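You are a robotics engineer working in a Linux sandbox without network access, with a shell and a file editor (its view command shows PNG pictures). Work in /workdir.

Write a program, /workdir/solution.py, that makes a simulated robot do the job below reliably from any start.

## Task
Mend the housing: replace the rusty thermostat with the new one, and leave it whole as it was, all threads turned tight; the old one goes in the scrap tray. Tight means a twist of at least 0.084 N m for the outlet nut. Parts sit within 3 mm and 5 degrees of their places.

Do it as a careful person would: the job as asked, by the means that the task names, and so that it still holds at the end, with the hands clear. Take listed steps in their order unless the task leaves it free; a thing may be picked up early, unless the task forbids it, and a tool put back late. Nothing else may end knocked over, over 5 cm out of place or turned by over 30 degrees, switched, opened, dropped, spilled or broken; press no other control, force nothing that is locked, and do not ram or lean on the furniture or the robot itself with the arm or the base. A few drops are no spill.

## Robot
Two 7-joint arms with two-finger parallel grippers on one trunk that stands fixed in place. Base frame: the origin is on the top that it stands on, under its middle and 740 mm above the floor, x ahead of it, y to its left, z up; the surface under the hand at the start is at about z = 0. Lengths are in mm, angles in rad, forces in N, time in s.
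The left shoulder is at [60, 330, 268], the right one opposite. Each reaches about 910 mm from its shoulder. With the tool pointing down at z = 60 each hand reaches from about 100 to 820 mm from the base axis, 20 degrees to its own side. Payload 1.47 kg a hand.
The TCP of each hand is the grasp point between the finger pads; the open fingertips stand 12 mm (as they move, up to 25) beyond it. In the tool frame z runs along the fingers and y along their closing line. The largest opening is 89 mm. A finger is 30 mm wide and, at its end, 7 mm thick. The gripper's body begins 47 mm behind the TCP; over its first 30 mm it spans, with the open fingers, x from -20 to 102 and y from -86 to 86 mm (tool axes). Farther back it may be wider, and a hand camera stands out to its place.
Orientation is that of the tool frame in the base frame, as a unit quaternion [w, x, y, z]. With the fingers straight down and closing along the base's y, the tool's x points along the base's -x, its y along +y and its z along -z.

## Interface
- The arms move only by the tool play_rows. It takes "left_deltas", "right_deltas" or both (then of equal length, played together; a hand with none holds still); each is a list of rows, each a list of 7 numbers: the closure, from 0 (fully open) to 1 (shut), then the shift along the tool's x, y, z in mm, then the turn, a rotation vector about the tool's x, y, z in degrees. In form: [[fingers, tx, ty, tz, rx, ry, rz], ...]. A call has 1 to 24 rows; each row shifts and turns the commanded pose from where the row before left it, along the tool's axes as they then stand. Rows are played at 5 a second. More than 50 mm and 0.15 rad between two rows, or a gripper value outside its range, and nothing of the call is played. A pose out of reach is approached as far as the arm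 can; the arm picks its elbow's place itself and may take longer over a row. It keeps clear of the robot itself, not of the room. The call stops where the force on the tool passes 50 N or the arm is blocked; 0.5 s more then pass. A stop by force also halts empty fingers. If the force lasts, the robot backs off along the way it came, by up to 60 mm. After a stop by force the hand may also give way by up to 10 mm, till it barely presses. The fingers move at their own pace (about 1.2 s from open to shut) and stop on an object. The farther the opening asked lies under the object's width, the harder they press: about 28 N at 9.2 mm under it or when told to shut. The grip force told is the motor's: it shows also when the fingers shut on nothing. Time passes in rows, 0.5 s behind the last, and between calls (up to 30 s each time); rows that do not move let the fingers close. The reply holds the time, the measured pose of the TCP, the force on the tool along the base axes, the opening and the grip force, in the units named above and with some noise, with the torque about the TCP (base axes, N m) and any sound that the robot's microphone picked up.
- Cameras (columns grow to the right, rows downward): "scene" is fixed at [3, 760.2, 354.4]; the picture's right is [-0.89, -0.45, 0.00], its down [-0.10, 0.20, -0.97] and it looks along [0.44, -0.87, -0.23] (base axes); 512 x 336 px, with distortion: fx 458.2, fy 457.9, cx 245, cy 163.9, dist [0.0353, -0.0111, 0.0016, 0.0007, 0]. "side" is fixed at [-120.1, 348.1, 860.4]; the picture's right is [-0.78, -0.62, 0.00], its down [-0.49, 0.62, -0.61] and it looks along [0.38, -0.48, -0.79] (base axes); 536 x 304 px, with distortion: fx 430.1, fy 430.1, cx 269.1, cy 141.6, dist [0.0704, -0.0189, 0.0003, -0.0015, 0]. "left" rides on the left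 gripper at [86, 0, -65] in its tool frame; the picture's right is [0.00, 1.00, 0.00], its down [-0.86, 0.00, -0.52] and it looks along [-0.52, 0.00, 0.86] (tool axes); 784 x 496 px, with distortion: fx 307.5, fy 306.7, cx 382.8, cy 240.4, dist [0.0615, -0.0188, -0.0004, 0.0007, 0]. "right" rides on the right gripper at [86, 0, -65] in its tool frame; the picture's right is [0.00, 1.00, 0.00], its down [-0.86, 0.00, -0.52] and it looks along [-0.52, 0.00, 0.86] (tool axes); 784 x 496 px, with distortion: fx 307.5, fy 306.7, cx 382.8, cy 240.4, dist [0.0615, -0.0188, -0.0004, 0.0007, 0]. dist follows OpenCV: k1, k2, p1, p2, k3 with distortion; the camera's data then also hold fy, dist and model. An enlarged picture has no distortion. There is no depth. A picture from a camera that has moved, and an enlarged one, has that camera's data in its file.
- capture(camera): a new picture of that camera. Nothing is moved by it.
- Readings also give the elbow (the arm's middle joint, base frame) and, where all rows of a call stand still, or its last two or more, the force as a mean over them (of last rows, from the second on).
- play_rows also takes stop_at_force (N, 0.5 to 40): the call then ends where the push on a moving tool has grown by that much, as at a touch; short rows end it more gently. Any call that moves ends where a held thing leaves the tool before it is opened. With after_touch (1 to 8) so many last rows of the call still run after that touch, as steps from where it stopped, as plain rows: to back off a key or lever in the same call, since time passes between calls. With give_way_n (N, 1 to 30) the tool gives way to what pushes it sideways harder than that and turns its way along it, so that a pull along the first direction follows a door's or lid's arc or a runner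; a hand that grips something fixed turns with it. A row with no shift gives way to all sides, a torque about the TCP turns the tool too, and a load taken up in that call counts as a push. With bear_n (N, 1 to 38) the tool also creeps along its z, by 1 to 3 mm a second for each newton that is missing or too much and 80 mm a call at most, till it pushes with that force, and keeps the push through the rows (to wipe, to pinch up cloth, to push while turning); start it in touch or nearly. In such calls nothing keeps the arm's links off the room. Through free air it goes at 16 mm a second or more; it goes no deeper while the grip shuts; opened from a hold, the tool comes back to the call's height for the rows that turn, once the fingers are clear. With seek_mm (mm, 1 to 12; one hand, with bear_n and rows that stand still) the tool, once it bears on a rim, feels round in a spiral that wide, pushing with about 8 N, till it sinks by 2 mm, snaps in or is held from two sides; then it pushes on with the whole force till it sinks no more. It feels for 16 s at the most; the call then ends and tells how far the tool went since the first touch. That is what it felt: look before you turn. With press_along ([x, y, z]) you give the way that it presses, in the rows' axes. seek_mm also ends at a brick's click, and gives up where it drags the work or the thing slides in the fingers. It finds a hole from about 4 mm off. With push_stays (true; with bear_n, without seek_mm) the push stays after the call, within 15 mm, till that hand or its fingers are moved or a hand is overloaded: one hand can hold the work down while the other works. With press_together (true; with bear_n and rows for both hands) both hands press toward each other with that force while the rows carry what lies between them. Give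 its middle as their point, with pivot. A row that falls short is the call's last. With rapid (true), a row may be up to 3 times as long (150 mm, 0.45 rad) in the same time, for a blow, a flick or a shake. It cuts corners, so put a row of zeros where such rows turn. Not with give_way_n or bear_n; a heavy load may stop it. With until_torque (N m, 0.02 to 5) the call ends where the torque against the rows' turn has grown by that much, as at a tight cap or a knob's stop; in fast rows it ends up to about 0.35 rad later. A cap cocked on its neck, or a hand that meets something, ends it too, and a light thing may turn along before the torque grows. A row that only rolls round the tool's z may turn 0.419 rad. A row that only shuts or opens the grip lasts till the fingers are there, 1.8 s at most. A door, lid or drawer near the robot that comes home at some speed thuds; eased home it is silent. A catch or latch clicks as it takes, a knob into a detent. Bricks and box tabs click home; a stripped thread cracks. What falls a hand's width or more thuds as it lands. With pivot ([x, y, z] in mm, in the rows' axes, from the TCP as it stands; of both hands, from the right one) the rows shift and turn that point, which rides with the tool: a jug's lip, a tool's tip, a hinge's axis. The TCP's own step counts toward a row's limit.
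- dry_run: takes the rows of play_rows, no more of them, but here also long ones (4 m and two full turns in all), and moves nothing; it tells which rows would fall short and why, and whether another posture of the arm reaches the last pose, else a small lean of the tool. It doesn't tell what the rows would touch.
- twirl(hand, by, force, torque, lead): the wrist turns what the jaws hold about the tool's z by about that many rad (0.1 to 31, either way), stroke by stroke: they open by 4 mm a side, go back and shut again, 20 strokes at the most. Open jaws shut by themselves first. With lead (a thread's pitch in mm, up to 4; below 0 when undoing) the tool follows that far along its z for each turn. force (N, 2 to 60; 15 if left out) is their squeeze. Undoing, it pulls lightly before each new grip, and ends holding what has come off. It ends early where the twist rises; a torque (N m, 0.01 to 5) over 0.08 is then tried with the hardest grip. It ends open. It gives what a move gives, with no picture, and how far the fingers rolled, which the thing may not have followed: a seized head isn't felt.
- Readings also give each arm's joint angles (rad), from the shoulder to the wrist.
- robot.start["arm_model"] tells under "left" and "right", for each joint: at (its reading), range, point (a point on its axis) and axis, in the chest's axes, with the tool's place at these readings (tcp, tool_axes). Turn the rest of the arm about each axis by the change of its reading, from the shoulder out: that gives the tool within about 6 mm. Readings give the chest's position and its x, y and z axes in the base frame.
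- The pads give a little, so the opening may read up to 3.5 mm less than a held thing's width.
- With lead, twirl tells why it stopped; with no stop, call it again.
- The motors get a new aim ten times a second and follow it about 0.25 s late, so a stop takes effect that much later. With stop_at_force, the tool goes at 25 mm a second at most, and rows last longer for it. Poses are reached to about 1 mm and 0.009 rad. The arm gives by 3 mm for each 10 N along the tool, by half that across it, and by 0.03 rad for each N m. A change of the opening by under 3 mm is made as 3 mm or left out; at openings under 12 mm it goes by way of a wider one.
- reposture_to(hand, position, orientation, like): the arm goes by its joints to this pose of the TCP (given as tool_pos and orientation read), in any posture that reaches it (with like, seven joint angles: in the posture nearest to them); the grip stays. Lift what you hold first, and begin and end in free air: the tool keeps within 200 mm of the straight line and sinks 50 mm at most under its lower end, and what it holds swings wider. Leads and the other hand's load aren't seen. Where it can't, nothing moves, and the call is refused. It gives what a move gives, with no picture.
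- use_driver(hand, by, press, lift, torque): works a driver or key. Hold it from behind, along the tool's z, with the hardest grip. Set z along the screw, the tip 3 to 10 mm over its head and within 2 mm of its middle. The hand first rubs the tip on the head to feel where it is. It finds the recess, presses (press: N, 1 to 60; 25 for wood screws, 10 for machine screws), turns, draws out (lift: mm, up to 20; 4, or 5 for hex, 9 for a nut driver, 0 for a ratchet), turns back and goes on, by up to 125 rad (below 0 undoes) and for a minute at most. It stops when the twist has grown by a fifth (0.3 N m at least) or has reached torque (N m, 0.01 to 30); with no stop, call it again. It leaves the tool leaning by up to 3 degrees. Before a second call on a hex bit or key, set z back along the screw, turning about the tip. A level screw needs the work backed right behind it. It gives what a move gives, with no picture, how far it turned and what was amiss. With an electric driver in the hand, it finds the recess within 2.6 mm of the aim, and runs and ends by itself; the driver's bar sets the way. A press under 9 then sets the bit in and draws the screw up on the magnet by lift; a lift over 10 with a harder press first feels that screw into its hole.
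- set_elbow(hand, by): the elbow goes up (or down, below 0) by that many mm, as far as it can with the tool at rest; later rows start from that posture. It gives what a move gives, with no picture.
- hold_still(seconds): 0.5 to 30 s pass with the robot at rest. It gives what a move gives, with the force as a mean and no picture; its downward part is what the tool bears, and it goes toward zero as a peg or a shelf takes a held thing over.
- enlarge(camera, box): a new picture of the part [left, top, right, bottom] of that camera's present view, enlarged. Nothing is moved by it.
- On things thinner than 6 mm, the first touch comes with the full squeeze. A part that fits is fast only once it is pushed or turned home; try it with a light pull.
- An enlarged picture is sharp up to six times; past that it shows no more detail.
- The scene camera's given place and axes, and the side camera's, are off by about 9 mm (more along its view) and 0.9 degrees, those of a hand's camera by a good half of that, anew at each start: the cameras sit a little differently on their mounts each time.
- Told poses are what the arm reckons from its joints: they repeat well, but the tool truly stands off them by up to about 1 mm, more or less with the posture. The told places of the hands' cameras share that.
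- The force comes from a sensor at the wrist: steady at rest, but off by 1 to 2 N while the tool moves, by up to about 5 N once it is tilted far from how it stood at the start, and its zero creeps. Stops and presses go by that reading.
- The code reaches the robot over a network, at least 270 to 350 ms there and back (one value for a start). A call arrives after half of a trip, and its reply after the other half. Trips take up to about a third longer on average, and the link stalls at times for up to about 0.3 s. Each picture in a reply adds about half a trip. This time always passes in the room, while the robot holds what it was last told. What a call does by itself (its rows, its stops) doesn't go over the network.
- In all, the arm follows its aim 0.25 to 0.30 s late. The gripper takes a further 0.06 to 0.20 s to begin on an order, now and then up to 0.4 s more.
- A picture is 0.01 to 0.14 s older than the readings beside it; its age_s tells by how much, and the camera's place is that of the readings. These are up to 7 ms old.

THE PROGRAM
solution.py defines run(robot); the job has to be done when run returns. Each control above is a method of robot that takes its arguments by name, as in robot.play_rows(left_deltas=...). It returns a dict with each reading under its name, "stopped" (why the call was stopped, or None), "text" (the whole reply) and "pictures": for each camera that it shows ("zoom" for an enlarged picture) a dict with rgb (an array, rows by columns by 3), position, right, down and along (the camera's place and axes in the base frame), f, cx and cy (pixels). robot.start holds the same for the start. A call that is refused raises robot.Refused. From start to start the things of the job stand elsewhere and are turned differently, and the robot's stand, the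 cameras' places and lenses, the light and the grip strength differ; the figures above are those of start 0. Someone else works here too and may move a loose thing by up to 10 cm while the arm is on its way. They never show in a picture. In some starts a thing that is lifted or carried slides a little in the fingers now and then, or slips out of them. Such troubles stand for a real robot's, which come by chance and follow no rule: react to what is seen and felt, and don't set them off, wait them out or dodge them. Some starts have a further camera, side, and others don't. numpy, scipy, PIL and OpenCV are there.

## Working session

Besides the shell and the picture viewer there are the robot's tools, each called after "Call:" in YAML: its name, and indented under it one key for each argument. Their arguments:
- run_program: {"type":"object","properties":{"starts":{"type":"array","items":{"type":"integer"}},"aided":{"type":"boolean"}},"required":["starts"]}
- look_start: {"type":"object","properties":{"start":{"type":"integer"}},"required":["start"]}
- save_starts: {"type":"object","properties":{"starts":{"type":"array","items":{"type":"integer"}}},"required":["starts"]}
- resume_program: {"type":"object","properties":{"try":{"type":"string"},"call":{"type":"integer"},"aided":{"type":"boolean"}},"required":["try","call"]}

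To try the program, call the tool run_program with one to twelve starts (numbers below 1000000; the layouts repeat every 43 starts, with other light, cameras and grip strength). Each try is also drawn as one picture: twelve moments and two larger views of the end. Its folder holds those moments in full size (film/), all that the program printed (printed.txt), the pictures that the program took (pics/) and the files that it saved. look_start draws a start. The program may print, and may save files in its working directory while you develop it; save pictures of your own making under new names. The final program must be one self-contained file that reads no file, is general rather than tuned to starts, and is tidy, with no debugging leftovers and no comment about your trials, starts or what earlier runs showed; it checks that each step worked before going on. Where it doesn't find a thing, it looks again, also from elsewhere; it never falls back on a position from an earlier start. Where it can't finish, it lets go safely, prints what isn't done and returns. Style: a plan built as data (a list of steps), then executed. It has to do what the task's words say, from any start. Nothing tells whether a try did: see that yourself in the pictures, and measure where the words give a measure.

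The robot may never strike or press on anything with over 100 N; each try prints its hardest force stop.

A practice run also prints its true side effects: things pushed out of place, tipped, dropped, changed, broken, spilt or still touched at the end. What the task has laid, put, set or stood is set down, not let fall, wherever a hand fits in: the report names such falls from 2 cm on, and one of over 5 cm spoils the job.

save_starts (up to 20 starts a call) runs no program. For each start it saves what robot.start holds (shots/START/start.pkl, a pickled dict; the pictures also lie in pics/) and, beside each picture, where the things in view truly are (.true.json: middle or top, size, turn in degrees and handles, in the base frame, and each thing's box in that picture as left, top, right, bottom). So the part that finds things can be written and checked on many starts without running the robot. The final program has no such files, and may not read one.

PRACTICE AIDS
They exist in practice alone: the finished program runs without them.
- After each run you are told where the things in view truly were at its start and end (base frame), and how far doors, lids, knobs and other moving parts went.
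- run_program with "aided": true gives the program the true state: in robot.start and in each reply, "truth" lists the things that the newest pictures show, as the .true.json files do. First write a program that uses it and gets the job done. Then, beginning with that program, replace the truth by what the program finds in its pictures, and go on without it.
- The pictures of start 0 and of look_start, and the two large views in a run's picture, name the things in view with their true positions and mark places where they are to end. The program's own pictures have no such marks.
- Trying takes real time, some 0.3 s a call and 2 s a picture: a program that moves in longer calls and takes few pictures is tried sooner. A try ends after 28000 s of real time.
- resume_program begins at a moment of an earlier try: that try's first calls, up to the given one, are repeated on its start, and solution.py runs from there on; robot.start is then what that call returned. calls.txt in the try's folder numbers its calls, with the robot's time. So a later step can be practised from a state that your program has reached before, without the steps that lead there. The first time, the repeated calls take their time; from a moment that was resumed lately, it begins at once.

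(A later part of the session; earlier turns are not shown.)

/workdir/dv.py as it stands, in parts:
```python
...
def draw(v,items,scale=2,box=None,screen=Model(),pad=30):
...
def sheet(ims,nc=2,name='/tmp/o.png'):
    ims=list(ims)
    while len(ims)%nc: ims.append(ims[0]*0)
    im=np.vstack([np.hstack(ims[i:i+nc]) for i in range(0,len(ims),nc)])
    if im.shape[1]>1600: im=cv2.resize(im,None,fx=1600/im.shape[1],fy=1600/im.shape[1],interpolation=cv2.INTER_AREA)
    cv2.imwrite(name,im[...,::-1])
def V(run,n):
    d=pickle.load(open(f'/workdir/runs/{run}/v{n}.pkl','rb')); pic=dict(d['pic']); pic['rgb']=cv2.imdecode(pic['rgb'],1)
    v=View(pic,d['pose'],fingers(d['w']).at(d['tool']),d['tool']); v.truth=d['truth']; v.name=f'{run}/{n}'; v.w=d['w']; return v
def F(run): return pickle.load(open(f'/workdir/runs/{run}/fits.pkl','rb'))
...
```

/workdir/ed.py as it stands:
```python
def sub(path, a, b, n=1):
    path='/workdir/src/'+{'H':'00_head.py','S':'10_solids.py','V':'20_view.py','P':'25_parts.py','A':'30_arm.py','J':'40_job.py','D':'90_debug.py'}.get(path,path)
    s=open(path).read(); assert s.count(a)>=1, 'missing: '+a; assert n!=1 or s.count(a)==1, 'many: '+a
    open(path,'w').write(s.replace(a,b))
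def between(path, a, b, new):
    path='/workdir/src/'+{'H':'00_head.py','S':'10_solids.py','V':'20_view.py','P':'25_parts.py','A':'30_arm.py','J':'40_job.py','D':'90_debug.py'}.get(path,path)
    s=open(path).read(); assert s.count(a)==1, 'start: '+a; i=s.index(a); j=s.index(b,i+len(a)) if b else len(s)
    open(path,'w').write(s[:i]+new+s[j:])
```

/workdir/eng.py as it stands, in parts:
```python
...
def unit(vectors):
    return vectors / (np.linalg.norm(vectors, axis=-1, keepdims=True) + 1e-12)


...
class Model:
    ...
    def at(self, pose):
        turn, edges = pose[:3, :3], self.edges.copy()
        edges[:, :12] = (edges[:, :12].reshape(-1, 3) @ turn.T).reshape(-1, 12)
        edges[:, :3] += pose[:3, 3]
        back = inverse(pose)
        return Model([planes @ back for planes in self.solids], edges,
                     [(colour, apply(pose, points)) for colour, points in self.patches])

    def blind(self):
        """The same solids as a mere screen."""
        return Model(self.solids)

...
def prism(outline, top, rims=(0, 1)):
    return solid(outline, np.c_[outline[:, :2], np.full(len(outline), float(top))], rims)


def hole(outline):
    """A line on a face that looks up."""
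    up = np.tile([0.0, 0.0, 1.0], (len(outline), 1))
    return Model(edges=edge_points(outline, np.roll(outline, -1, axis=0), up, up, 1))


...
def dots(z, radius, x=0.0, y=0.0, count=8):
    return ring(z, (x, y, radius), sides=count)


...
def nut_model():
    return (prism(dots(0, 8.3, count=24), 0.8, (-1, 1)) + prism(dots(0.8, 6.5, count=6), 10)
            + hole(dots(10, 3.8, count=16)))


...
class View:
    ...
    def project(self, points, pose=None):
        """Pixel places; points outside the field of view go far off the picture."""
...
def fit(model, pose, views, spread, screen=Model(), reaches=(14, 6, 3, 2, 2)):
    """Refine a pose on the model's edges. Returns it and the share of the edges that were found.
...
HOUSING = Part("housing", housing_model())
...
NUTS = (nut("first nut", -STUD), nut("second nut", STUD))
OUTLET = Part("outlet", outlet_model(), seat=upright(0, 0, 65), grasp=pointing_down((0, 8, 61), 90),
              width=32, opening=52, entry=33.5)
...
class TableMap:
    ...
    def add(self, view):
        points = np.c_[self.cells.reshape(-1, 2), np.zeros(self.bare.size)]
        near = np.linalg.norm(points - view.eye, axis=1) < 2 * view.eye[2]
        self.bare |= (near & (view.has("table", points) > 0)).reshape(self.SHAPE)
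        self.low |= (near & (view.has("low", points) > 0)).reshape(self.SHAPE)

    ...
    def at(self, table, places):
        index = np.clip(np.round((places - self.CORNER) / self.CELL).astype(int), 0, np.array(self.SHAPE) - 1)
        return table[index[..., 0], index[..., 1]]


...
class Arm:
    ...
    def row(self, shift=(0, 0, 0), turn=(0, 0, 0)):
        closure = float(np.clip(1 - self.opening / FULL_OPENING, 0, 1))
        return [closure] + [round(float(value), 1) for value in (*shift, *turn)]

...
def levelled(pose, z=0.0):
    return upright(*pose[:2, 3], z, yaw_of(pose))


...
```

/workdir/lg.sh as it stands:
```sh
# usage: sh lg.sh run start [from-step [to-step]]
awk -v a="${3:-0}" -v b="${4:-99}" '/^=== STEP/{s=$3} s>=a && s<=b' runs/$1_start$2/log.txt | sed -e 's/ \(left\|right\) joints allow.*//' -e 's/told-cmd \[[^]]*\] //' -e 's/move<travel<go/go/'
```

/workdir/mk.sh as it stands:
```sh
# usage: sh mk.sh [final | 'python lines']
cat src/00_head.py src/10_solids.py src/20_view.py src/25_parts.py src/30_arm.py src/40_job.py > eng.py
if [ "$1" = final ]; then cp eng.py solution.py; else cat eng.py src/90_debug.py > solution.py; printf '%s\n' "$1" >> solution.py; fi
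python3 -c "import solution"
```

```bash
cd /workdir && sh lg.sh 018 0 11 11 | sed -e 's/ Tz [^ ]*//' -e 's/<\(new\|water\|rusty\|thermostat\|outlet gasket\)[^>]*>//g' -e 's/ q3,7.*//' | cut -c1-190 | sed -n '1,75p'; grep -h twists runs/018_start*/log.txt
```

```text
=== STEP 11 screw on the first nut after call 255 t 582.9 cpu 28
 585.8 #256 l go<locate<grasp<put_on [229.6 189.6 205.0 y10.4 t0.0] F [-0.3, 0.2, -0.4] w 24.4
       #257 look err [-0.96 -0.18  0.08  0.05 -0.31  0.16]    <outlet nut [229.0, 190.0, 5.0] 75.0 0> <outlet nut [266.0, 246.0, 5.0] 136.0 0> 
           fit model [229.7 189.5 0.9 y16.6 t0.0] sup 0.86 moved [-0.   -0.04  0.18]
           fit model [364.9 275.2 4.8 y-5.4 t0.4] sup 0.00 moved [0. 0. 0.]
 593.6 #259 l go<grasp<put_on<screw_on [229.7 189.5 52.4 y166.6 t0.0] F [-0.6, 0.1, -0.6] w 24.4
 594.9 #260 set_elbow {'hand': 'left', 'by': 150} -> {'tool_pos': [229.6, 190.3, 51.9], 'elbow': [-58.9, 351.0, 540.0], 'wrist_torque': [0.02, -0.09, 0.01], 'gripper_width': 24.4} left hand 
       #261 look err [-0.42  0.07 -0.58  0.1  -0.37  0.3 ]    <outlet nut [229.0, 190.0, 5.0] 75.0 0> <outlet nut [266.0, 246.0, 5.0] 136.0 0> 
           fit first nut [230.2 189.7 0.8 y15.1 t0.0] sup 0.85 moved [ 0.58  0.19 -0.02]
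           fit first nut [230.3 189.6 0.9 y20.4 t0.1] sup 0.74 moved [0.59 0.08 0.02]
           fit first nut [230.2 189.8 0.8 y72.9 t0.1] sup 0.86 moved [ 0.54  0.3  -0.07]
 596.7 #262 l move<grasp<put_on<screw_on   [230.2 189.9 44.4 y162.9 t0.0] F [-0.5, 0.0, -0.5] w 24.4
 598.5 #263 l feel<grasp<put_on<screw_on   [230.2 189.9 27.4 y162.9 t0.0] F [-0.4, 0.0, -0.8] w 24.4
 600.2 #264 l grip<grasp<put_on<screw_on   [230.2 189.9 27.4 y162.9 t0.0] F [-0.4, -0.1, -0.5] w 13.3
 601.9 #265 l feel<lift<put_on<screw_on    [230.2 189.8 42.4 y162.9 t0.0] F [-0.6, -0.3, -0.8] w 13.3
 604.6 #266 l go<locate<insert<put_on [231.2 48.4 205.0 y162.9 t0.0] F [-0.6, 0.0, -0.6] w 13.3
 606.3 #267 set_elbow {'hand': 'left', 'by': 150} -> {'tool_pos': [231.6, 48.7, 205.4], 'elbow': [12.0, 396.9, 554.0], 'wrist_torque': [0.0, -0.05, 0.02], 'gripper_width': 13.3} left hand ou
       #268 look err [ 0.31  0.12 -0.91 -0.08 -0.16  0.23]    <outlet nut [230.0, 49.0, 182.0] 74.0 1> <outlet nut [266.0, 246.0, 5.0] 136.0 0> 
           fit first nut [231.3 48.9 177.8 y72.7 t0.4] sup 0.62 moved [-0.56  0.62 -0.39]
           fit housing [231.2 48.5 0.1 y-90.2 t0.1] sup 0.81 moved [0.05 0.1  0.07]
 610.4 #269 l go<insert<put_on<screw_on [232.1 97.9 154.0 y-120.1 t0.1] F [-0.7, 0.1, -0.6] w 13.3
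       #270 look err [-0.28  0.13 -0.2   0.09 -0.34 -0.01]    <outlet nut [230.0, 97.0, 132.0] 150.0 0> <outlet nut [266.0, 246.0, 5.0] 136.0 0>  
           fit first nut [230.9 97.1 127.3 y149.7 t0.4] sup 0.71 moved [ 0.1  -0.48 -0.41]
           fit housing [231.1 48.8 0.3 y-90.2 t0.1] sup 0.91 moved [-0.09  0.35  0.32]
 612.4 #271 l move<line_up<insert<put_on<screw_on [231.9 98.8 130.2 y-120.1 t0.2] F [-0.7, 0.1, -1.1] w 13.3
       #272 look err [-0.28  0.86 -0.56 -0.02 -0.09  0.24]    <outlet nut [231.0, 99.0, 107.0] 151.0 1> <outlet nut [266.0, 246.0, 5.0] 136.0 0>  
           fit first nut [231.2 98.7 102.8 y150.0 t0.5] sup 0.70 moved [0.1  0.18 0.27]
           fit housing [231.1 48.8 0.6 y-90.2 t0.1] sup 0.92 moved [0.03 0.03 0.55]
 614.1 #273 l move<line_up<insert<put_on<screw_on [231.8 98.5 130.1 y-120.0 t0.0] F [-0.6, 0.0, -0.8] w 13.3
       #274 look err [ 0.37  0.87 -0.71 -0.1  -0.28  0.35]    <outlet nut [231.0, 98.0, 107.0] 151.0 0> <outlet nut [266.0, 246.0, 5.0] 136.0 0>  
           fit first nut [232.5 98.6 103.7 y150.5 t0.3] sup 0.72 moved [0.51 0.85 0.79]
           fit housing [231.3 48.9 0.5 y-90.2 t0.1] sup 0.92 moved [0.13 0.08 0.53]
 615.9 #275 l move<line_up<insert<put_on<screw_on [231.3 97.9 129.3 y-120.6 t0.4] F [-0.2, -0.3, -0.6] w 13.3
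       #276 look err [ 0.32  0.47 -0.09  0.11 -0.29  0.36]    <outlet nut [230.0, 97.0, 107.0] 150.0 0> <outlet nut [266.0, 246.0, 5.0] 136.0 0>  
           fit first nut [231.5 97.9 103.9 y150.0 t0.5] sup 0.75 moved [0.19 0.31 0.29]
           fit housing [231.2 48.6 0.5 y-90.2 t0.1] sup 0.94 moved [-0.04 -0.3   0.52]
 617.7 #277 l move<line_up<insert<put_on<screw_on [231.2 97.5 129.0 y-120.8 t0.6] F [-0.5, -0.1, -0.8] w 13.3
       #278 look err [ 0.52  0.81 -0.13 -0.1  -0.25  0.55]    <outlet nut [230.0, 97.0, 106.0] 150.0 1> <outlet nut [266.0, 246.0, 5.0] 136.0 0>  
           fit first nut [231.8 98.2 103.3 y150.3 t0.3] sup 0.80 moved [0.25 0.32 0.31]
           fit housing [231.4 48.7 0.6 y-90.2 t0.2] sup 0.92 moved [0.14 0.1  0.59]
 619.9 #279 l feel<insert<put_on<screw_on  [231.3 97.7 126.5 y-120.6 t0.8] F [-0.5, 0.2, 0.3] w 13.3
 621.0 #280 l move<insert<put_on<screw_on  [231.3 97.7 128.8 y-120.6 t0.8] F [-0.3, 0.2, -0.6] w 13.3
 622.1 #281 l move<line_up<insert<put_on<screw_on [230.9 97.2 128.8 y-121.1 t0.6] F [-0.5, -0.3, -0.6] w 13.3
       #282 look err [ 0.05  0.37 -0.89 -0.09 -0.42  0.05]    <outlet nut [229.0, 96.0, 106.0] 149.0 1> <outlet nut [266.0, 246.0, 5.0] 136.0 0>  
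           fit first nut [230.9 97.0 102.2 y149.4 t0.4] sup 0.77 moved [-0.12 -0.26 -0.21]
           fit housing [231.1 48.8 0.4 y-90.2 t0.2] sup 0.95 moved [-0.25  0.08  0.44]
 623.8 #283 l move<line_up<insert<put_on<screw_on [230.9 97.6 128.8 y-121.2 t0.7] F [-0.5, 0.2, -0.6] w 13.3
       #284 look err [ 0.28  0.38 -0.59 -0.13 -0.32  0.17]    <outlet nut [230.0, 97.0, 107.0] 150.0 1> <outlet nut [266.0, 246.0, 5.0] 136.0 0>  
           fit first nut [231.4 97.7 103.2 y149.7 t0.3] sup 0.74 moved [-0.01 -0.03 -0.04]
           fit housing [231.1 48.9 0.5 y-90.1 t0.2] sup 0.92 moved [0.01 0.08 0.47]
 625.6 #285 l move<line_up<insert<put_on<screw_on [231.1 97.7 128.9 y-121.0 t0.8] F [-0.8, -0.1, -0.5] w 13.3
       #286 look err [ 0.55  0.13 -0.68  0.23 -0.41  0.06]    <outlet nut [230.0, 97.0, 106.0] 150.0 1> <outlet nut [266.0, 246.0, 5.0] 136.0 0>  
           fit first nut [231.6 97.7 102.9 y149.9 t0.2] sup 0.71 moved [-0.02 -0.07 -0.05]
           fit housing [231.3 48.9 0.3 y-90.2 t0.1] sup 0.92 moved [0.17 0.01 0.28]
 627.9 #287 l feel<insert<put_on<screw_on  [231.3 97.5 125.5 y-121.1 t0.4] F [-0.1, 0.6, 0.1] w 13.3
 629.0 #288 l move<insert<put_on<screw_on  [231.4 97.6 128.7 y-121.1 t0.4] F [-0.5, 0.0, -0.7] w 13.3
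 630.1 #289 l move<line_up<insert<put_on<screw_on [231.7 98.1 128.7 y-121.2 t0.5] F [-0.7, 0.1, -0.7] w 13.3
       #290 look err [ 0.1   0.23 -1.07 -0.02 -0.51  0.16]    <outlet nut [230.0, 97.0, 106.0] 150.0 1> <outlet nut [266.0, 246.0, 5.0] 136.0 0>  
           fit first nut [231.9 98.8 102.9 y150.2 t0.4] sup 0.72 moved [0.37 0.55 0.51]
           fit housing [231.2 49.0 0.1 y-90.2 t0.1] sup 0.93 moved [-0.09  0.09  0.11]
 631.8 #291 l move<line_up<insert<put_on<screw_on [231.4 97.7 128.0 y-121.4 t0.9] F [-0.5, 0.2, -0.9] w 13.3
       #292 look err [ 0.13  0.45 -0.56  0.18 -0.3  -0.05]    <outlet nut [230.0, 97.0, 106.0] 149.0 1> <outlet nut [266.0, 246.0, 5.0] 136.0 0>  
           fit first nut [231.9 98.7 103.2 y150.0 t0.4] sup 0.80 moved [0.13 0.08 0.12]
           fit housing [231.3 48.8 0.3 y-90.2 t0.2] sup 0.94 moved [ 0.08 -0.16  0.35]
 633.6 #293 l move<line_up<insert<put_on<screw_on [231.3 97.5 128.2 y-121.8 t0.8] F [-0.5, 0.1, -0.7] w 13.3
       #294 look err [ 0.35  0.3  -0.11 -0.08 -0.15  0.17]    <outlet nut [230.0, 96.0, 106.0] 149.0 1> <outlet nut [266.0, 246.0, 5.0] 136.0 0>  
           fit first nut [231.9 97.8 103.1 y149.9 t0.3] sup 0.76 moved [-0.13 -0.06 -0.15]
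           fit housing [230.9 48.9 0.5 y-90.2 t0.2] sup 0.95 moved [-0.39  0.07  0.47]
 635.3 #295 l move<line_up<insert<put_on<screw_on [231.0 97.6 128.5 y-121.6 t1.0] F [-0.5, 0.3, -0.7] w 13.3
       #296 look err [ 0.51  0.68 -0.08  0.09 -0.33  0.22]    <outlet nut [230.0, 97.0, 106.0] 149.0 1> <outlet nut [266.0, 246.0, 5.0] 136.0 0>  
           fit first nut [231.9 98.8 103.2 y150.1 t0.3] sup 0.74 moved [0.11 0.19 0.19]
           fit housing [231.0 48.8 0.4 y-90.2 t0.1] sup 0.91 moved [ 0.15 -0.09  0.44]
 637.5 #297 l feel<insert<put_on<screw_on  [231.1 97.9 125.9 y-121.6 t0.8] F [-0.6, 0.2, 0.3] w 13.3
 638.6 #298 l move<insert<put_on<screw_on  [231.1 97.9 128.3 y-121.6 t0.8] F [-0.5, 0.0, -0.9] w 13.3
 639.7 #299 l move<line_up<insert<put_on<screw_on [230.4 97.8 128.3 y-121.9 t1.1] F [-0.2, -0.3, -0.9] w 13.3
twists 0.027 [0.03 0.03 0.06 0.08 0.12 0.12 0.1  0.1  0.09 0.09]
twists 0.02 [0.05 0.08 0.1  0.12 0.14 0.12 0.14 0.12 0.11]
twists 0.0 [0.05 0.07 0.1  0.11 0.17 0.12 0.15 0.15]
twists 0.01 [0.06 0.07 0.09 0.08 0.14 0.15]
```

```bash
cd /workdir && for s in 6 11; do echo "-- $s"; sh lg.sh 018 $s 11 12 | grep -E 'fit (first|second) nut|fit housing|feel<(insert|grasp)|look err' | sed -e 's/ Tz [^ ]*//' -e 's/<\(new\|water\|rusty\|thermostat\|outlet gasket\)[^>]*>//g' -e 's/<outlet nut \[[^]]* 5.0\][^>]*>//g' -e 's/ q3,7.*//' -e 's/ moved.*//' -e 's/look err \[[^]]*\]//' | tr -s ' ' | sed -n '2,27p' | tr '\n' ' '| sed -e 's/ #/\n#/g'; done; python3 - <<'E'
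from dv import *
ims=[]
for run,n in (('018_start0',278),('018_start0',270)):
    v=V(run,n); fs={nm:p for k,nm,p,s,_ in F(run) if k==n}
    c=v.project(fs['first nut'][None,:3,3])[0].astype(int); box=[c[0]-60,c[1]-40,c[0]+60,c[1]+50]
    ims.append(draw(v,[(NUTS[0].model,fs['first nut']),(HOUSING.model,fs['housing'])],box=box,screen=OUTLET.model.blind().at(fs['housing']@OUTLET.seat)))
sheet(ims)
E
```

```text
-- 6

#252   fit first nut [241.2 199.2 0.5 y-2.1 t0.0] sup 0.87  fit first nut [241.1 199.3 0.5 y12.6 t0.0] sup 0.67  fit first nut [241.1 199.2 0.5 y55.6 t0.0] sup 0.85  558.0
#254 l feel<grasp<put_on<screw_on [241.1 199.3 26.9 y147.9 t0.0] F [0.2, -0.4, -0.1] w 24.4 
#259 <outlet nut [228.0, 51.0, 184.0] 58.0 0>   fit first nut [227.4 50.7 178.5 y57.8 t0.2] sup 0.54  fit housing [229.8 49.3 0.4 y-89.7 t0.1] sup 0.78 
#262 <outlet nut [230.0, 99.0, 133.0] 150.0 1>   fit first nut [229.2 98.2 126.8 y150.1 t0.9] sup 0.70  fit housing [229.8 49.6 0.5 y-89.6 t0.0] sup 0.85 
#264 <outlet nut [231.0, 100.0, 109.0] 151.0 0>   fit first nut [230.1 99.0 102.8 y151.0 t0.6] sup 0.54  fit housing [229.9 49.7 0.6 y-89.7 t0.1] sup 0.91 
#266 <outlet nut [231.0, 99.0, 109.0] 150.0 1>   fit first nut [230.2 98.7 103.4 y150.8 t0.2] sup 0.58  fit housing [229.8 49.7 0.5 y-89.7 t0.1] sup 0.90 
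#268 <outlet nut [230.0, 99.0, 109.0] 150.0 1>   fit first nut [229.0 99.0 103.7 y150.4 t0.1] sup 0.68  fit housing [229.7 49.7 0.6 y-89.6 t0.1] sup 0.90 
#270 <outlet nut [230.0, 99.0, 108.0] 150.0 1>   fit first nut [229.3 98.6 102.4 y150.7 t0.2] sup 0.63  fit housing [229.8 49.3 0.5 y-89.6 t0.1] sup 0.92  581.0
#271 l feel<insert<put_on<screw_on [229.6 99.0 119.0 y-120.6 t0.8] F [0.1, -0.1, 0.0] w 12.7 
#274 <outlet nut [230.0, 99.0, 98.0] 149.0 0>   fit housing [229.6 49.4 0.5 y-89.6 t0.1] sup 0.86 -- 11

#266   fit first nut [310.9 160.4 0.7 y1.1 t0.0] sup 0.67  fit first nut [311.0 160.3 0.6 y11.4 t0.1] sup 0.55  fit first nut [310.9 160.5 0.6 y46.4 t0.0] sup 0.56  617.4
#268 l feel<grasp<put_on<screw_on [310.9 160.4 27.1 y-89.0 t0.0] F [0.2, -0.4, 0.4] w 24.4 
#273 <outlet nut [231.0, 52.0, 185.0] 161.0 0>   fit first nut [230.4 52.0 179.2 y161.5 t0.6] sup 0.67  fit housing [230.1 50.4 0.2 y-90.1 t0.1] sup 0.82 
#275 <outlet nut [230.0, 99.0, 132.0] 150.0 0>   fit first nut [230.1 99.2 126.9 y150.1 t0.4] sup 0.67  fit housing [230.1 50.7 0.4 y-90.1 t0.0] sup 0.91 
#277 <outlet nut [230.0, 99.0, 108.0] 149.0 1>   fit first nut [231.0 100.5 104.1 y150.2 t0.2] sup 0.63  fit housing [230.2 50.7 0.4 y-90.1 t0.1] sup 0.93 
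#279 <outlet nut [229.0, 98.0, 107.0] 149.0 1>   fit first nut [230.3 99.7 103.8 y150.6 t0.5] sup 0.68  fit housing [230.2 50.6 0.5 y-90.0 t0.1] sup 0.94  634.6
#280 l feel<insert<put_on<screw_on [229.1 98.6 124.2 y-120.7 t0.9] F [0.0, 0.2, 0.1] w 12.7 
#283 <outlet nut [230.0, 98.0, 107.0] 148.0 2>   fit first nut [231.3 100.1 104.0 y149.7 t0.6] sup 0.68  fit housing [230.1 50.7 0.5 y-90.1 t0.1] sup 0.94 
#285 <outlet nut [229.0, 97.0, 106.0] 148.0 1>   fit first nut [229.9 99.3 102.8 y149.8 t0.6] sup 0.72  fit housing [230.2 50.7 0.4 y-90.1 t0.1] sup 0.94 
#287 <outlet nut [229.0, 98.0, 106.0] 148.0 1>   fit first nut [230.1 100.7 103.1 y149.4 t0.2] sup 0.80 
```

View /tmp/o.png

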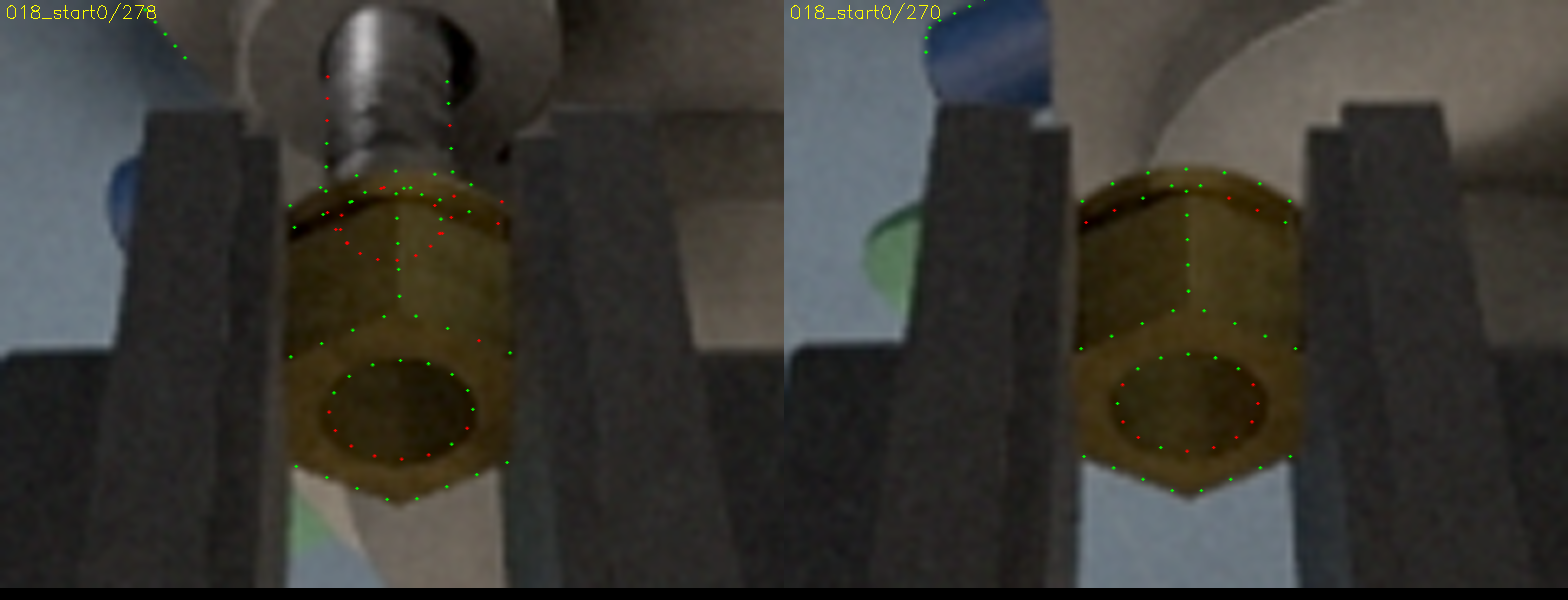

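```bash
cd /workdir && cat > t13.py <<'E'
from dv import *
S=[]
for run in ('018_start0','018_start6','018_start11'):
    fs=F(run); seen=set()
    for k,nm,p,s,g in fs:
        if 'nut' in nm and s>0.6 and k not in seen and (p[2,3]<3 or p[2,3]>100):
            seen.add(k); S.append((run,k,p))
import random; random.seed(0)
tab=[s for s in S if s[2][2,3]<3]; hand=random.sample([s for s in S if s[2][2,3]>100],14)
def model(b,a,h,fr,fh): return (prism(dots(0,fr,count=24),fh,(-1,1))+prism(dots(fh,a,count=6),h)+hole(dots(h,b,count=16)))
D=[]
for run,k,p in tab+hand:
    v=V(run,k); p=p.copy()
    if p[2,3]>100:
        z=v.tool[2,3]-26.5; r=unit(p[:3,3]-v.eye); p[:3,3]+=r*(z-p[2,3])/r[2]
    else:
        r=unit(p[:3,3]-v.eye); p[:3,3]+=r*(0.5-p[2,3])/r[2]
    D.append((v,levelled(p,p[2,3])))
print(len(tab),len(D))
def ev(x,free=False):
    m=model(*x); R=[fit(m,p,[v],(1,1,4 if free else .01,.2,.2,3),reaches=(3,2,2,2)) for v,p in D]
    return np.mean([s for p,s in R]),np.array([q[2,3]-p[2,3] for (q,s),(v,p) in zip(R,D)])
x=[3.8,6.5,10,8.3,.8]
for it in range(2):
  for i,vals in enumerate([(3.8,4,4.1,4.2,4.3,4.4),(6.3,6.4,6.5,6.6,6.7),(9.6,9.8,10,10.2,10.4),(7.9,8.1,8.3,8.5,8.7),(.6,.8,1,1.2,1.5)]):
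    sc=[ev(x[:i]+[q]+x[i+1:])[0] for q in vals]; x[i]=vals[int(np.argmax(sc))]; print(i,np.round(sc,3),x)
for y in ([3.8,6.5,10,8.3,.8],x): print(y,ev(y,True))
E
python3 t13.py
```

```text
5 19
0 [0.69 0.76 0.79 0.78 0.77 0.74] [4.1, 6.5, 10, 8.3, 0.8]
1 [0.8  0.81 0.79 0.81 0.79] [4.1, 6.6, 10, 8.3, 0.8]
2 [0.8  0.78 0.81 0.82 0.83] [4.1, 6.6, 10.4, 8.3, 0.8]
3 [0.8  0.82 0.83 0.81 0.78] [4.1, 6.6, 10.4, 8.3, 0.8]
4 [0.8  0.83 0.82 0.81 0.78] [4.1, 6.6, 10.4, 8.3, 0.8]
0 [0.7  0.78 0.83 0.82 0.81 0.75] [4.1, 6.6, 10.4, 8.3, 0.8]
1 [0.78 0.8  0.83 0.83 0.79] [4.1, 6.5, 10.4, 8.3, 0.8]
2 [0.81 0.8  0.79 0.82 0.83] [4.1, 6.5, 10.4, 8.3, 0.8]
3 [0.8  0.82 0.83 0.8  0.78] [4.1, 6.5, 10.4, 8.3, 0.8]
4 [0.81 0.83 0.82 0.81 0.81] [4.1, 6.5, 10.4, 8.3, 0.8]
[3.8, 6.5, 10, 8.3, 0.8] (np.float64(0.7099299906147696), array([ 0.19,  0.8 ,  0.24,  0.38,  1.3 ,  0.53,  0.15,  0.57,  0.38,  0.3 ,  0.55,  0.67,  0.55,  0.36,  0.64, -0.07,  0.64,  0.38,  0.69]))
[4.1, 6.5, 10.4, 8.3, 0.8] (np.float64(0.8280667130506594), array([-0.55, -0.08, -0.46, -0.15,  0.67,  0.09, -0.27,  0.15, -0.13, -0.06,  0.14,  0.27,  0.05, -0.07,  0.16, -0.52,  0.33, -0.16,  0.1 ]))
```

```bash
cd /workdir && python3 - <<'E'
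from ed import *
sub('S','prism(dots(0.8, 6.5, count=6), 10)\n            + hole(dots(10, 3.8, count=16)))','prism(dots(0.8, 6.5, count=6), 10.3)\n            + hole(dots(10.3, 4.1, count=16)))')
E
sh mk.sh ''; for s in 1 2; do sh lg.sh 018 $s 9 9 | sed -e 's/ Tz [^ ]*//' -e 's/<\(new\|water\|rusty\|thermostat\|outlet nut\)[^>]*>//g' -e 's/ q3,7.*//' -e 's/look err \[[^]]*\]//' -e 's/ moved.*//' | tr -s ' ' | cut -c1-120 | sed -n '8,24p'; done; sh lg.sh 018 6 5 5 | sed -e 's/ Tz [^ ]*//' -e 's/<\(new\|outlet\|rusty\|thermostat\)[^>]*>//g' -e 's/ q3,7.*//' -e 's/look err \[[^]]*\]//' -e 's/ moved.*//' | tr -s ' ' | cut -c1-120 | grep -A24 back_off | grep -v set_elbow | head -24
```

```text
 #176 <outlet gasket [590.0, -72.0, 2.0] -60.0 0> 
 fit gasket [600.8 -64.8 -0.0 y-60.1 t0.1] sup 0.78
 437.4 #177 r move<grasp<put_on [556.5 -90.2 58.8 y-150.1 t0.0] F [0.2, -0.5, -0.6] w 33.3
 440.4 #178 r feel<grasp<put_on [556.5 -90.2 25.1 y-150.1 t0.0] F [0.0, -0.4, 0.6] w 33.3
 441.5 #179 r move<grasp<put_on [556.5 -90.2 24.1 y-150.1 t0.0] F [-1.3, -0.1, 2.2] w 33.3
 443.4 #180 r grip<grasp<put_on [556.5 -90.2 24.1 y-150.1 t0.0] F [-0.5, -0.5, 2.8] w 24.1
 445.0 #181 r feel<lift<put_on [556.5 -90.2 39.1 y-150.1 t0.0] F [0.0, -0.4, -0.5] w 24.1
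 447.7 #182 r go<locate<insert<put_on [450.4 30.8 205.0 y-150.1 t0.0] F [0.3, -0.2, -0.2] w 24.1
 #183 <outlet gasket [483.0, 49.0, 181.0] -60.0 0> 
 fit gasket [493.6 55.8 179.1 y-60.3 t0.4] sup 0.70
 fit housing [450.4 30.8 0.0 y0.3 t0.0] sup 0.00
 fit model [441.9 45.3 1.9 y52.7 t0.1] sup 0.00
 fit model [462.4 14.5 0.1 y5.6 t0.0] sup 0.62
 fit model [483.9 -65.7 -3.8 y-92.0 t0.1] sup 0.38
 451.8 #184 r go<insert<put_on [467.4 -36.0 142.5 y-84.0 t0.2] F [0.2, -0.4, -0.4] w 24.1
 #185 <outlet gasket [463.0, 2.0, 118.0] 6.0 1> 
 fit gasket [462.4 14.2 116.5 y5.6 t0.3] sup 0.70
 #164 <outlet gasket [337.0, -164.0, 2.0] -45.0 0> 
 fit gasket [345.3 -154.7 -0.1 y-44.3 t0.1] sup 0.78
 422.4 #165 r move<grasp<put_on [309.6 -191.2 58.5 y-134.4 t0.0] F [-0.4, 0.0, -0.5] w 33.3
 425.4 #166 r feel<grasp<put_on [309.6 -191.2 25.2 y-134.4 t0.0] F [-0.8, 0.0, 1.0] w 33.3
 426.5 #167 r move<grasp<put_on [309.6 -191.2 24.2 y-134.4 t0.0] F [-1.1, -0.2, 2.7] w 33.3
 428.1 #168 r grip<grasp<put_on [309.6 -191.2 24.2 y-134.4 t0.0] F [-1.1, -0.1, 3.5] w 24.0
 429.9 #169 r feel<lift<put_on [309.5 -191.2 39.2 y-134.4 t0.0] F [-0.3, -0.3, -0.7] w 24.0
 433.2 #170 r go<locate<insert<put_on [500.3 30.5 205.0 y-134.4 t0.0] F [-0.4, -0.3, -0.8] w 24.0
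 #171 <outlet gasket [527.0, 58.0, 180.0] -45.0 0> 
 fit gasket [535.5 67.2 178.8 y-44.1 t0.3] sup 0.71
 fit housing [500.4 30.4 0.0 y0.7 t0.0] sup 0.00
 fit model [514.0 26.0 0.3 y27.6 t0.0] sup 0.00
 fit model [492.4 46.2 0.6 y67.0 t0.2] sup 0.00
 fit model [540.2 -65.5 -2.5 y76.3 t0.1] sup 0.19
 435.4 #172 r go<locate<insert<put_on [500.4 30.4 300.0 y-140.7 t0.0] F [-0.4, 0.0, -0.9] w 24.0
 #173 <outlet gasket [530.0, 54.0, 276.0] -51.0 0> 
 fit gasket [539.3 62.4 274.7 y-50.5 t0.3] sup 0.70
 278.8 #94 l grip<back_off<let_go<set_down<lay_aside< [348.0 -77.7 61.3 y105.3 t0.2] F [-0.2, -0.2, -0.1] w 52.4
 280.2 #95 l move<back_off<let_go<set_down<lay_aside< [348.0 -77.7 106.3 y105.3 t0.2] F [-0.2, -0.2, -0.2] w 52.4
 282.1 #96 l go<locate<lay_aside<take_off [350.0 -85.0 205.0 y105.3 t0.1] F [0.1, 0.1, -0.1] w 52.4
 #97 <water outlet [347.0, -71.0, 37.0] 15.0 0> 
 fit model [461.7 40.4 1.1 y-75.0 t0.0] sup 0.13
 fit model [473.3 -8.9 3.7 y-53.6 t0.0] sup 0.15
 fit model [474.7 -65.3 -3.8 y-109.8 t0.1] sup 0.11
 285.1 #98 l go<locate<lay_aside<take_off [350.0 -85.1 300.0 y124.9 t0.0] F [-0.1, -0.2, 0.1] w 52.4
 #99 <water outlet [347.0, -71.0, 37.0] 15.0 0> 
 fit model [461.8 31.7 1.8 y-92.9 t0.1] sup 0.18
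 fit model [469.4 52.0 3.3 y-119.6 t0.1] sup 0.18
 fit model [478.1 123.1 1.7 y-123.6 t0.0] sup 0.24
 290.0 #100 l go<locate<lay_aside<take_off [229.2 49.5 340.0 y11.1 t0.0] F [0.1, -0.3, -0.1] w 52.4
 #101 <water outlet [347.0, -71.0, 37.0] 15.0 0> 
 fit model [465.8 24.9 0.7 y-113.9 t0.1] sup 0.20
 fit model [462.9 38.0 0.5 y-72.3 t0.1] sup 0.16
 fit model [463.4 75.8 -0.0 y119.1 t0.1] sup 0.17
 295.0 #102 l go<locate<lay_aside<take_off [229.2 49.6 340.0 y121.1 t0.0] F [-0.2, -0.2, 0.1] w 52.4
 #103 <water outlet [347.0, -71.0, 37.0] 15.0 0> 
 fit model [-220.6 -96.0 -1.4 y-42.1 t0.0] sup 0.12
 fit model [-205.5 -94.1 -2.9 y-78.7 t0.1] sup 0.19
 fit model [-210.1 -74.8 -0.6 y-57.5 t0.0] sup 0.17
 300.0 #104 l go<locate<lay_aside<take_off [229.2 49.5 340.0 y-128.9 t0.0] F [-0.1, -0.1, -0.1] w 52.4
 #106 <water outlet [347.0, -71.0, 37.0] 15.0 0> 
```

```bash
cd /workdir && cat > lc.sh <<'E'
# usage: sh lc.sh run start from to keep-regex  -> compact log; keep-regex = truth names to keep
sh lg.sh $1 $2 $3 $4 | grep -v set_elbow | K="${5:-zzz}" python3 -c "
import sys,re,os
for l in sys.stdin:
    l=l.rstrip()
    l=re.sub(r'<([a-z]+ [a-z]+) (\[[^>]*)>',lambda m:'<'+m.group(1).split()[-1]+m.group(2).replace('.0','').replace(',','')+'>' if re.search(os.environ['K'],m.group(1)) else '',l)
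    l=re.sub(r' Tz \S+| q3,7 \S+ \S+|look err \[[^]]*\]| moved .*|stopped in row.*','',l)
    l=re.sub(r'^ *([\d.]+ #\d+) \w ([a-z_]+(<[a-z_]+)?)\S*',r'\1 \2',l); l=re.sub(' +',' ',l)
    sys.stdout.write(l.replace(' sup ',' ').replace(' fit ',' | ') if l.startswith(' fit') else '\n'+l[:150])
"
echo
E
sh lc.sh 018 6 9 9 gasket | tail -16; sh lc.sh 018 11 9 10 'gasket|water' | tail -44 | grep -v -e 'grasp' | cut -c1-170
```

```text
 #206 <gasket[133 140 317] 101 0>  | gasket [120.3 138.2 314.9 y101.0 t0.5] 0.65 | housing [228.9 49.2 0.0 y-89.8 t0.0] 1.00
487.5 #207 go<insert [178.7 49.1 141.7 y-179.5 t0.5] F [-0.4, -0.1, -0.1] w 24.1
 #209 <gasket[218 49 119] -90 1>  | gasket [229.5 49.3 116.9 y-90.0 t0.3] 0.69 | housing [229.8 49.4 0.0 y-89.7 t0.1] 0.94
490.4 #210 move<line_up [179.8 49.2 127.5 y-179.5 t0.5] F [-0.5, 0.1, -0.6] w 24.1
 #211 <gasket[218 50 104] -89 0>  | gasket [230.2 50.0 102.1 y-89.5 t0.1] 0.69 | housing [229.9 49.4 -0.0 y-89.7 t0.1] 0.92
492.0 #212 move<line_up [179.8 49.1 127.5 y-179.5 t0.5] F [0.0, 0.0, -0.3] w 24.1
 #213 <gasket[218 48 105] -90 0>  | gasket [230.2 48.4 103.4 y-90.0 t0.1] 0.71 | housing [229.9 49.4 0.1 y-89.7 t0.1] 0.94
493.7 #214 move<line_up [179.8 49.0 127.6 y-179.4 t0.5] F [0.2, -0.4, -0.5] w 24.1
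 #215 <gasket[217 50 104] -89 0>  | gasket [229.3 50.1 102.2 y-89.4 t0.2] 0.69 | housing [229.9 49.5 0.1 y-89.7 t0.2] 0.95
495.4 #216 move<line_up [179.7 49.1 127.5 y-179.5 t0.5] F [0.1, -0.2, -0.3] w 24.1
 #217 <gasket[218 49 104] -90 1>  | gasket [230.3 49.1 102.4 y-89.9 t0.4] 0.67 | housing [229.9 49.4 0.1 y-89.7 t0.0] 0.92
501.6 #218 feel<insert [179.7 49.0 86.8 y-179.7 t0.6] F [0.0, -0.1, 0.3] w 24.1 
502.8 #219 grip<back_off [179.7 49.0 86.8 y-179.7 t0.6] F [0.0, 0.2, 0.1] w 32.8
504.3 #220 move<back_off [179.7 49.0 131.8 y-179.7 t0.6] F [0.0, -0.2, -0.2] w 32.8
 #221 <gasket[219 49 64] -89 0>  | housing [229.9 49.6 0.1 y-89.7 t0.1] 0.85 | gasket [230.5 49.1 62.0 y-89.5 t0.0] 0.67
done: put the gasket back
 #214 <gasket[254 80 317] -39 0> <outlet[301 -96 37] 15 0>  | gasket [261.6 90.2 315.9 y-39.0 t0.4] 0.69 | housing [229.9 50.6 0.0 y-90.2 t0.0] 0.00 | model [-216.6 86.5 
528.6 #216 go<locate [170.5 148.4 340.0 y11.3 t0.0] F [-0.1, 0.1, -0.1] w 23.9
 #218 <gasket[132 140 316] 101 0> <outlet[301 -96 37] 15 0>  | gasket [120.1 137.7 314.5 y101.2 t0.2] 0.70 | housing [229.9 50.6 0.0 y-90.2 t0.0] 0.00 | model [71.0 440.4
535.5 #219 go<locate [170.5 148.4 340.0 y121.3 t0.1] F [0.1, -0.3, 0.3] w 23.9
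 #221 <gasket[190 115 317] -149 0> <outlet[301 -96 37] 15 0>  | gasket [196.7 105.2 315.4 y-149.2 t0.1] 0.68 | housing [230.0 50.2 0.1 y-90.2 t0.1] 0.85
540.6 #222 go<insert [179.9 50.3 141.3 y-179.9 t0.3] F [0.2, -0.2, 0.3] w 23.9
 #224 <gasket[219 50 119] -90 0> <outlet[301 -96 37] 15 0>  | gasket [230.9 50.2 117.4 y-90.0 t0.5] 0.69 | housing [230.1 50.3 0.2 y-90.1 t0.0] 1.00
544.0 #225 move<line_up [179.8 50.3 127.3 y-179.9 t0.2] F [-0.2, 0.0, -0.2] w 23.9
 #226 <gasket[218 50 104] -90 0> <outlet[301 -96 37] 15 0>  | gasket [230.0 50.3 103.0 y-90.0 t0.4] 0.70 | housing [230.2 50.6 0.2 y-90.1 t0.1] 0.99
545.9 #227 move<line_up [180.0 50.5 127.4 y-179.8 t0.3] F [-0.2, -0.3, -0.3] w 23.9
 #228 <gasket[218 50 104] -90 0> <outlet[301 -96 37] 15 0>  | gasket [229.9 50.2 102.2 y-90.1 t0.3] 0.69 | housing [230.1 50.4 0.0 y-90.1 t0.1] 0.98
547.7 #229 move<line_up [179.9 50.3 127.2 y-179.8 t0.3] F [-0.3, -0.2, 0.1] w 23.9
 #230 <gasket[218 50 104] -90 0> <outlet[301 -96 37] 15 0>  | gasket [229.9 50.3 102.4 y-90.0 t0.4] 0.70 | housing [230.0 50.4 -0.1 y-90.1 t0.1] 0.99
553.9 #231 feel<insert [179.8 50.3 86.8 y-179.8 t0.3] F [0.1, 0.2, 0.7] w 23.9 
555.3 #232 grip<back_off [179.8 50.3 86.8 y-179.8 t0.3] F [0.0, -0.3, 0.4] w 32.8
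556.9 #233 move<back_off [179.8 50.3 131.8 y-179.8 t0.3] F [0.3, -0.4, 0.2] w 32.8
 #234 <gasket[218 50 64] -90 0> <outlet[301 -96 37] 15 0>  | housing [230.1 50.4 0.2 y-90.1 t0.1] 0.79 | gasket [230.5 50.5 62.1 y-90.1 t0.1] 0.70
done: put the gasket back
=== STEP 10 put the outlet back after call 234 t 556.9 cpu 26
560.1 #235 go<locate [304.9 -111.2 205.0 y-179.8 t0.0] F [-0.4, -0.1, 0.3] w 51.9
 #236 <gasket[218 50 64] -90 0> <outlet[301 -96 37] 15 0>  | model [304.8 -111.1 0.1 y15.1 t0.2] 0.82 | model [237.7 -9.1 0.4 y-40.1 t0.0] 0.14 | model [242.8 19.1 0.1 y-
 #239 <gasket[218 50 64] -90 0> <outlet[301 -96 37] 15 0>  | outlet [304.9 -110.9 0.2 y15.0 t0.1] 0.83
574.3 #243 feel<lift [302.9 -103.1 76.1 y105.0 t0.0] F [-0.3, 0.1, -1.7] w 32.1
576.8 #244 go<locate [230.1 50.4 205.0 y105.0 t0.0] F [-0.4, -0.3, -1.7] w 32.1
 #246 <gasket[218 50 64] -90 0> <outlet[228 58 179] 15 0>  | outlet [232.4 42.8 142.9 y15.0 t0.2] 0.87 | housing [230.1 50.5 0.0 y-90.2 t0.1] 0.88
582.9 #247 go<insert [238.5 50.8 177.5 y-0.5 t0.4] F [0.0, -0.1, -1.6] w 32.1
 #248 <gasket[218 50 64] -90 0> <outlet[245 50 153] -90 0>  | outlet [229.9 50.6 116.9 y-90.2 t0.2] 0.83 | housing [230.2 50.5 0.2 y-90.1 t0.0] 0.87
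584.7 #249 move<line_up [238.8 50.6 163.7 y-0.3 t0.2] F [-0.3, -0.2, -1.4] w 32.1
 #250 <gasket[218 50 64] -90 0> <outlet[246 50 139] -90 0>  | outlet [230.0 50.3 102.3 y-90.1 t0.3] 0.85 | housing [230.1 50.5 0.1 y-90.1 t0.3] 0.84
586.5 #251 move<line_up [238.6 50.5 163.6 y-0.4 t0.2] F [-0.2, -0.4, -1.2] w 32.1
 #252 <gasket[218 50 64] -90 0> <outlet[246 50 139] -90 0>  | outlet [230.4 49.9 102.9 y-90.2 t0.3] 0.85 | housing [230.4 50.3 0.1 y-90.1 t0.2] 0.87
588.3 #253 move<line_up [238.9 50.3 163.6 y-0.3 t0.1] F [0.1, -0.3, -1.4] w 32.1
 #254 <gasket[218 50 64] -90 0> <outlet[246 50 139] -90 0>  | outlet [230.0 50.5 102.5 y-90.2 t0.3] 0.84 | housing [230.1 50.3 -0.0 y-90.1 t0.3] 0.81
590.2 #255 move<line_up [238.6 50.4 163.5 y-0.4 t0.2] F [0.1, -0.1, -1.6] w 32.1
 #256 <gasket[218 50 64] -90 0> <outlet[246 50 139] -90 0>  | outlet [230.0 50.6 102.5 y-90.2 t0.3] 0.86 | housing [230.1 50.4 -0.0 y-90.1 t0.3] 0.81
596.2 #257 feel<insert [238.6 50.5 126.3 y-0.4 t0.2] F [0.0, -0.8, -1.8] w 32.1 
598.0 #258 grip<back_off [238.6 50.5 126.3 y-0.4 t0.2] F [-0.3, -0.2, 0.4] w 52.4
599.5 #259 move<back_off [238.6 50.5 171.3 y-0.4 t0.2] F [0.0, 0.0, 0.1] w 52.4
 #260 <gasket[218 50 64] -90 0> <outlet[246 50 102] -90 0>  | housing [230.1 50.2 0.0 y-90.1 t0.0] 0.87 | outlet [230.1 49.9 65.2 y-90.0 t0.1] 0.85
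done: put the outlet back
```

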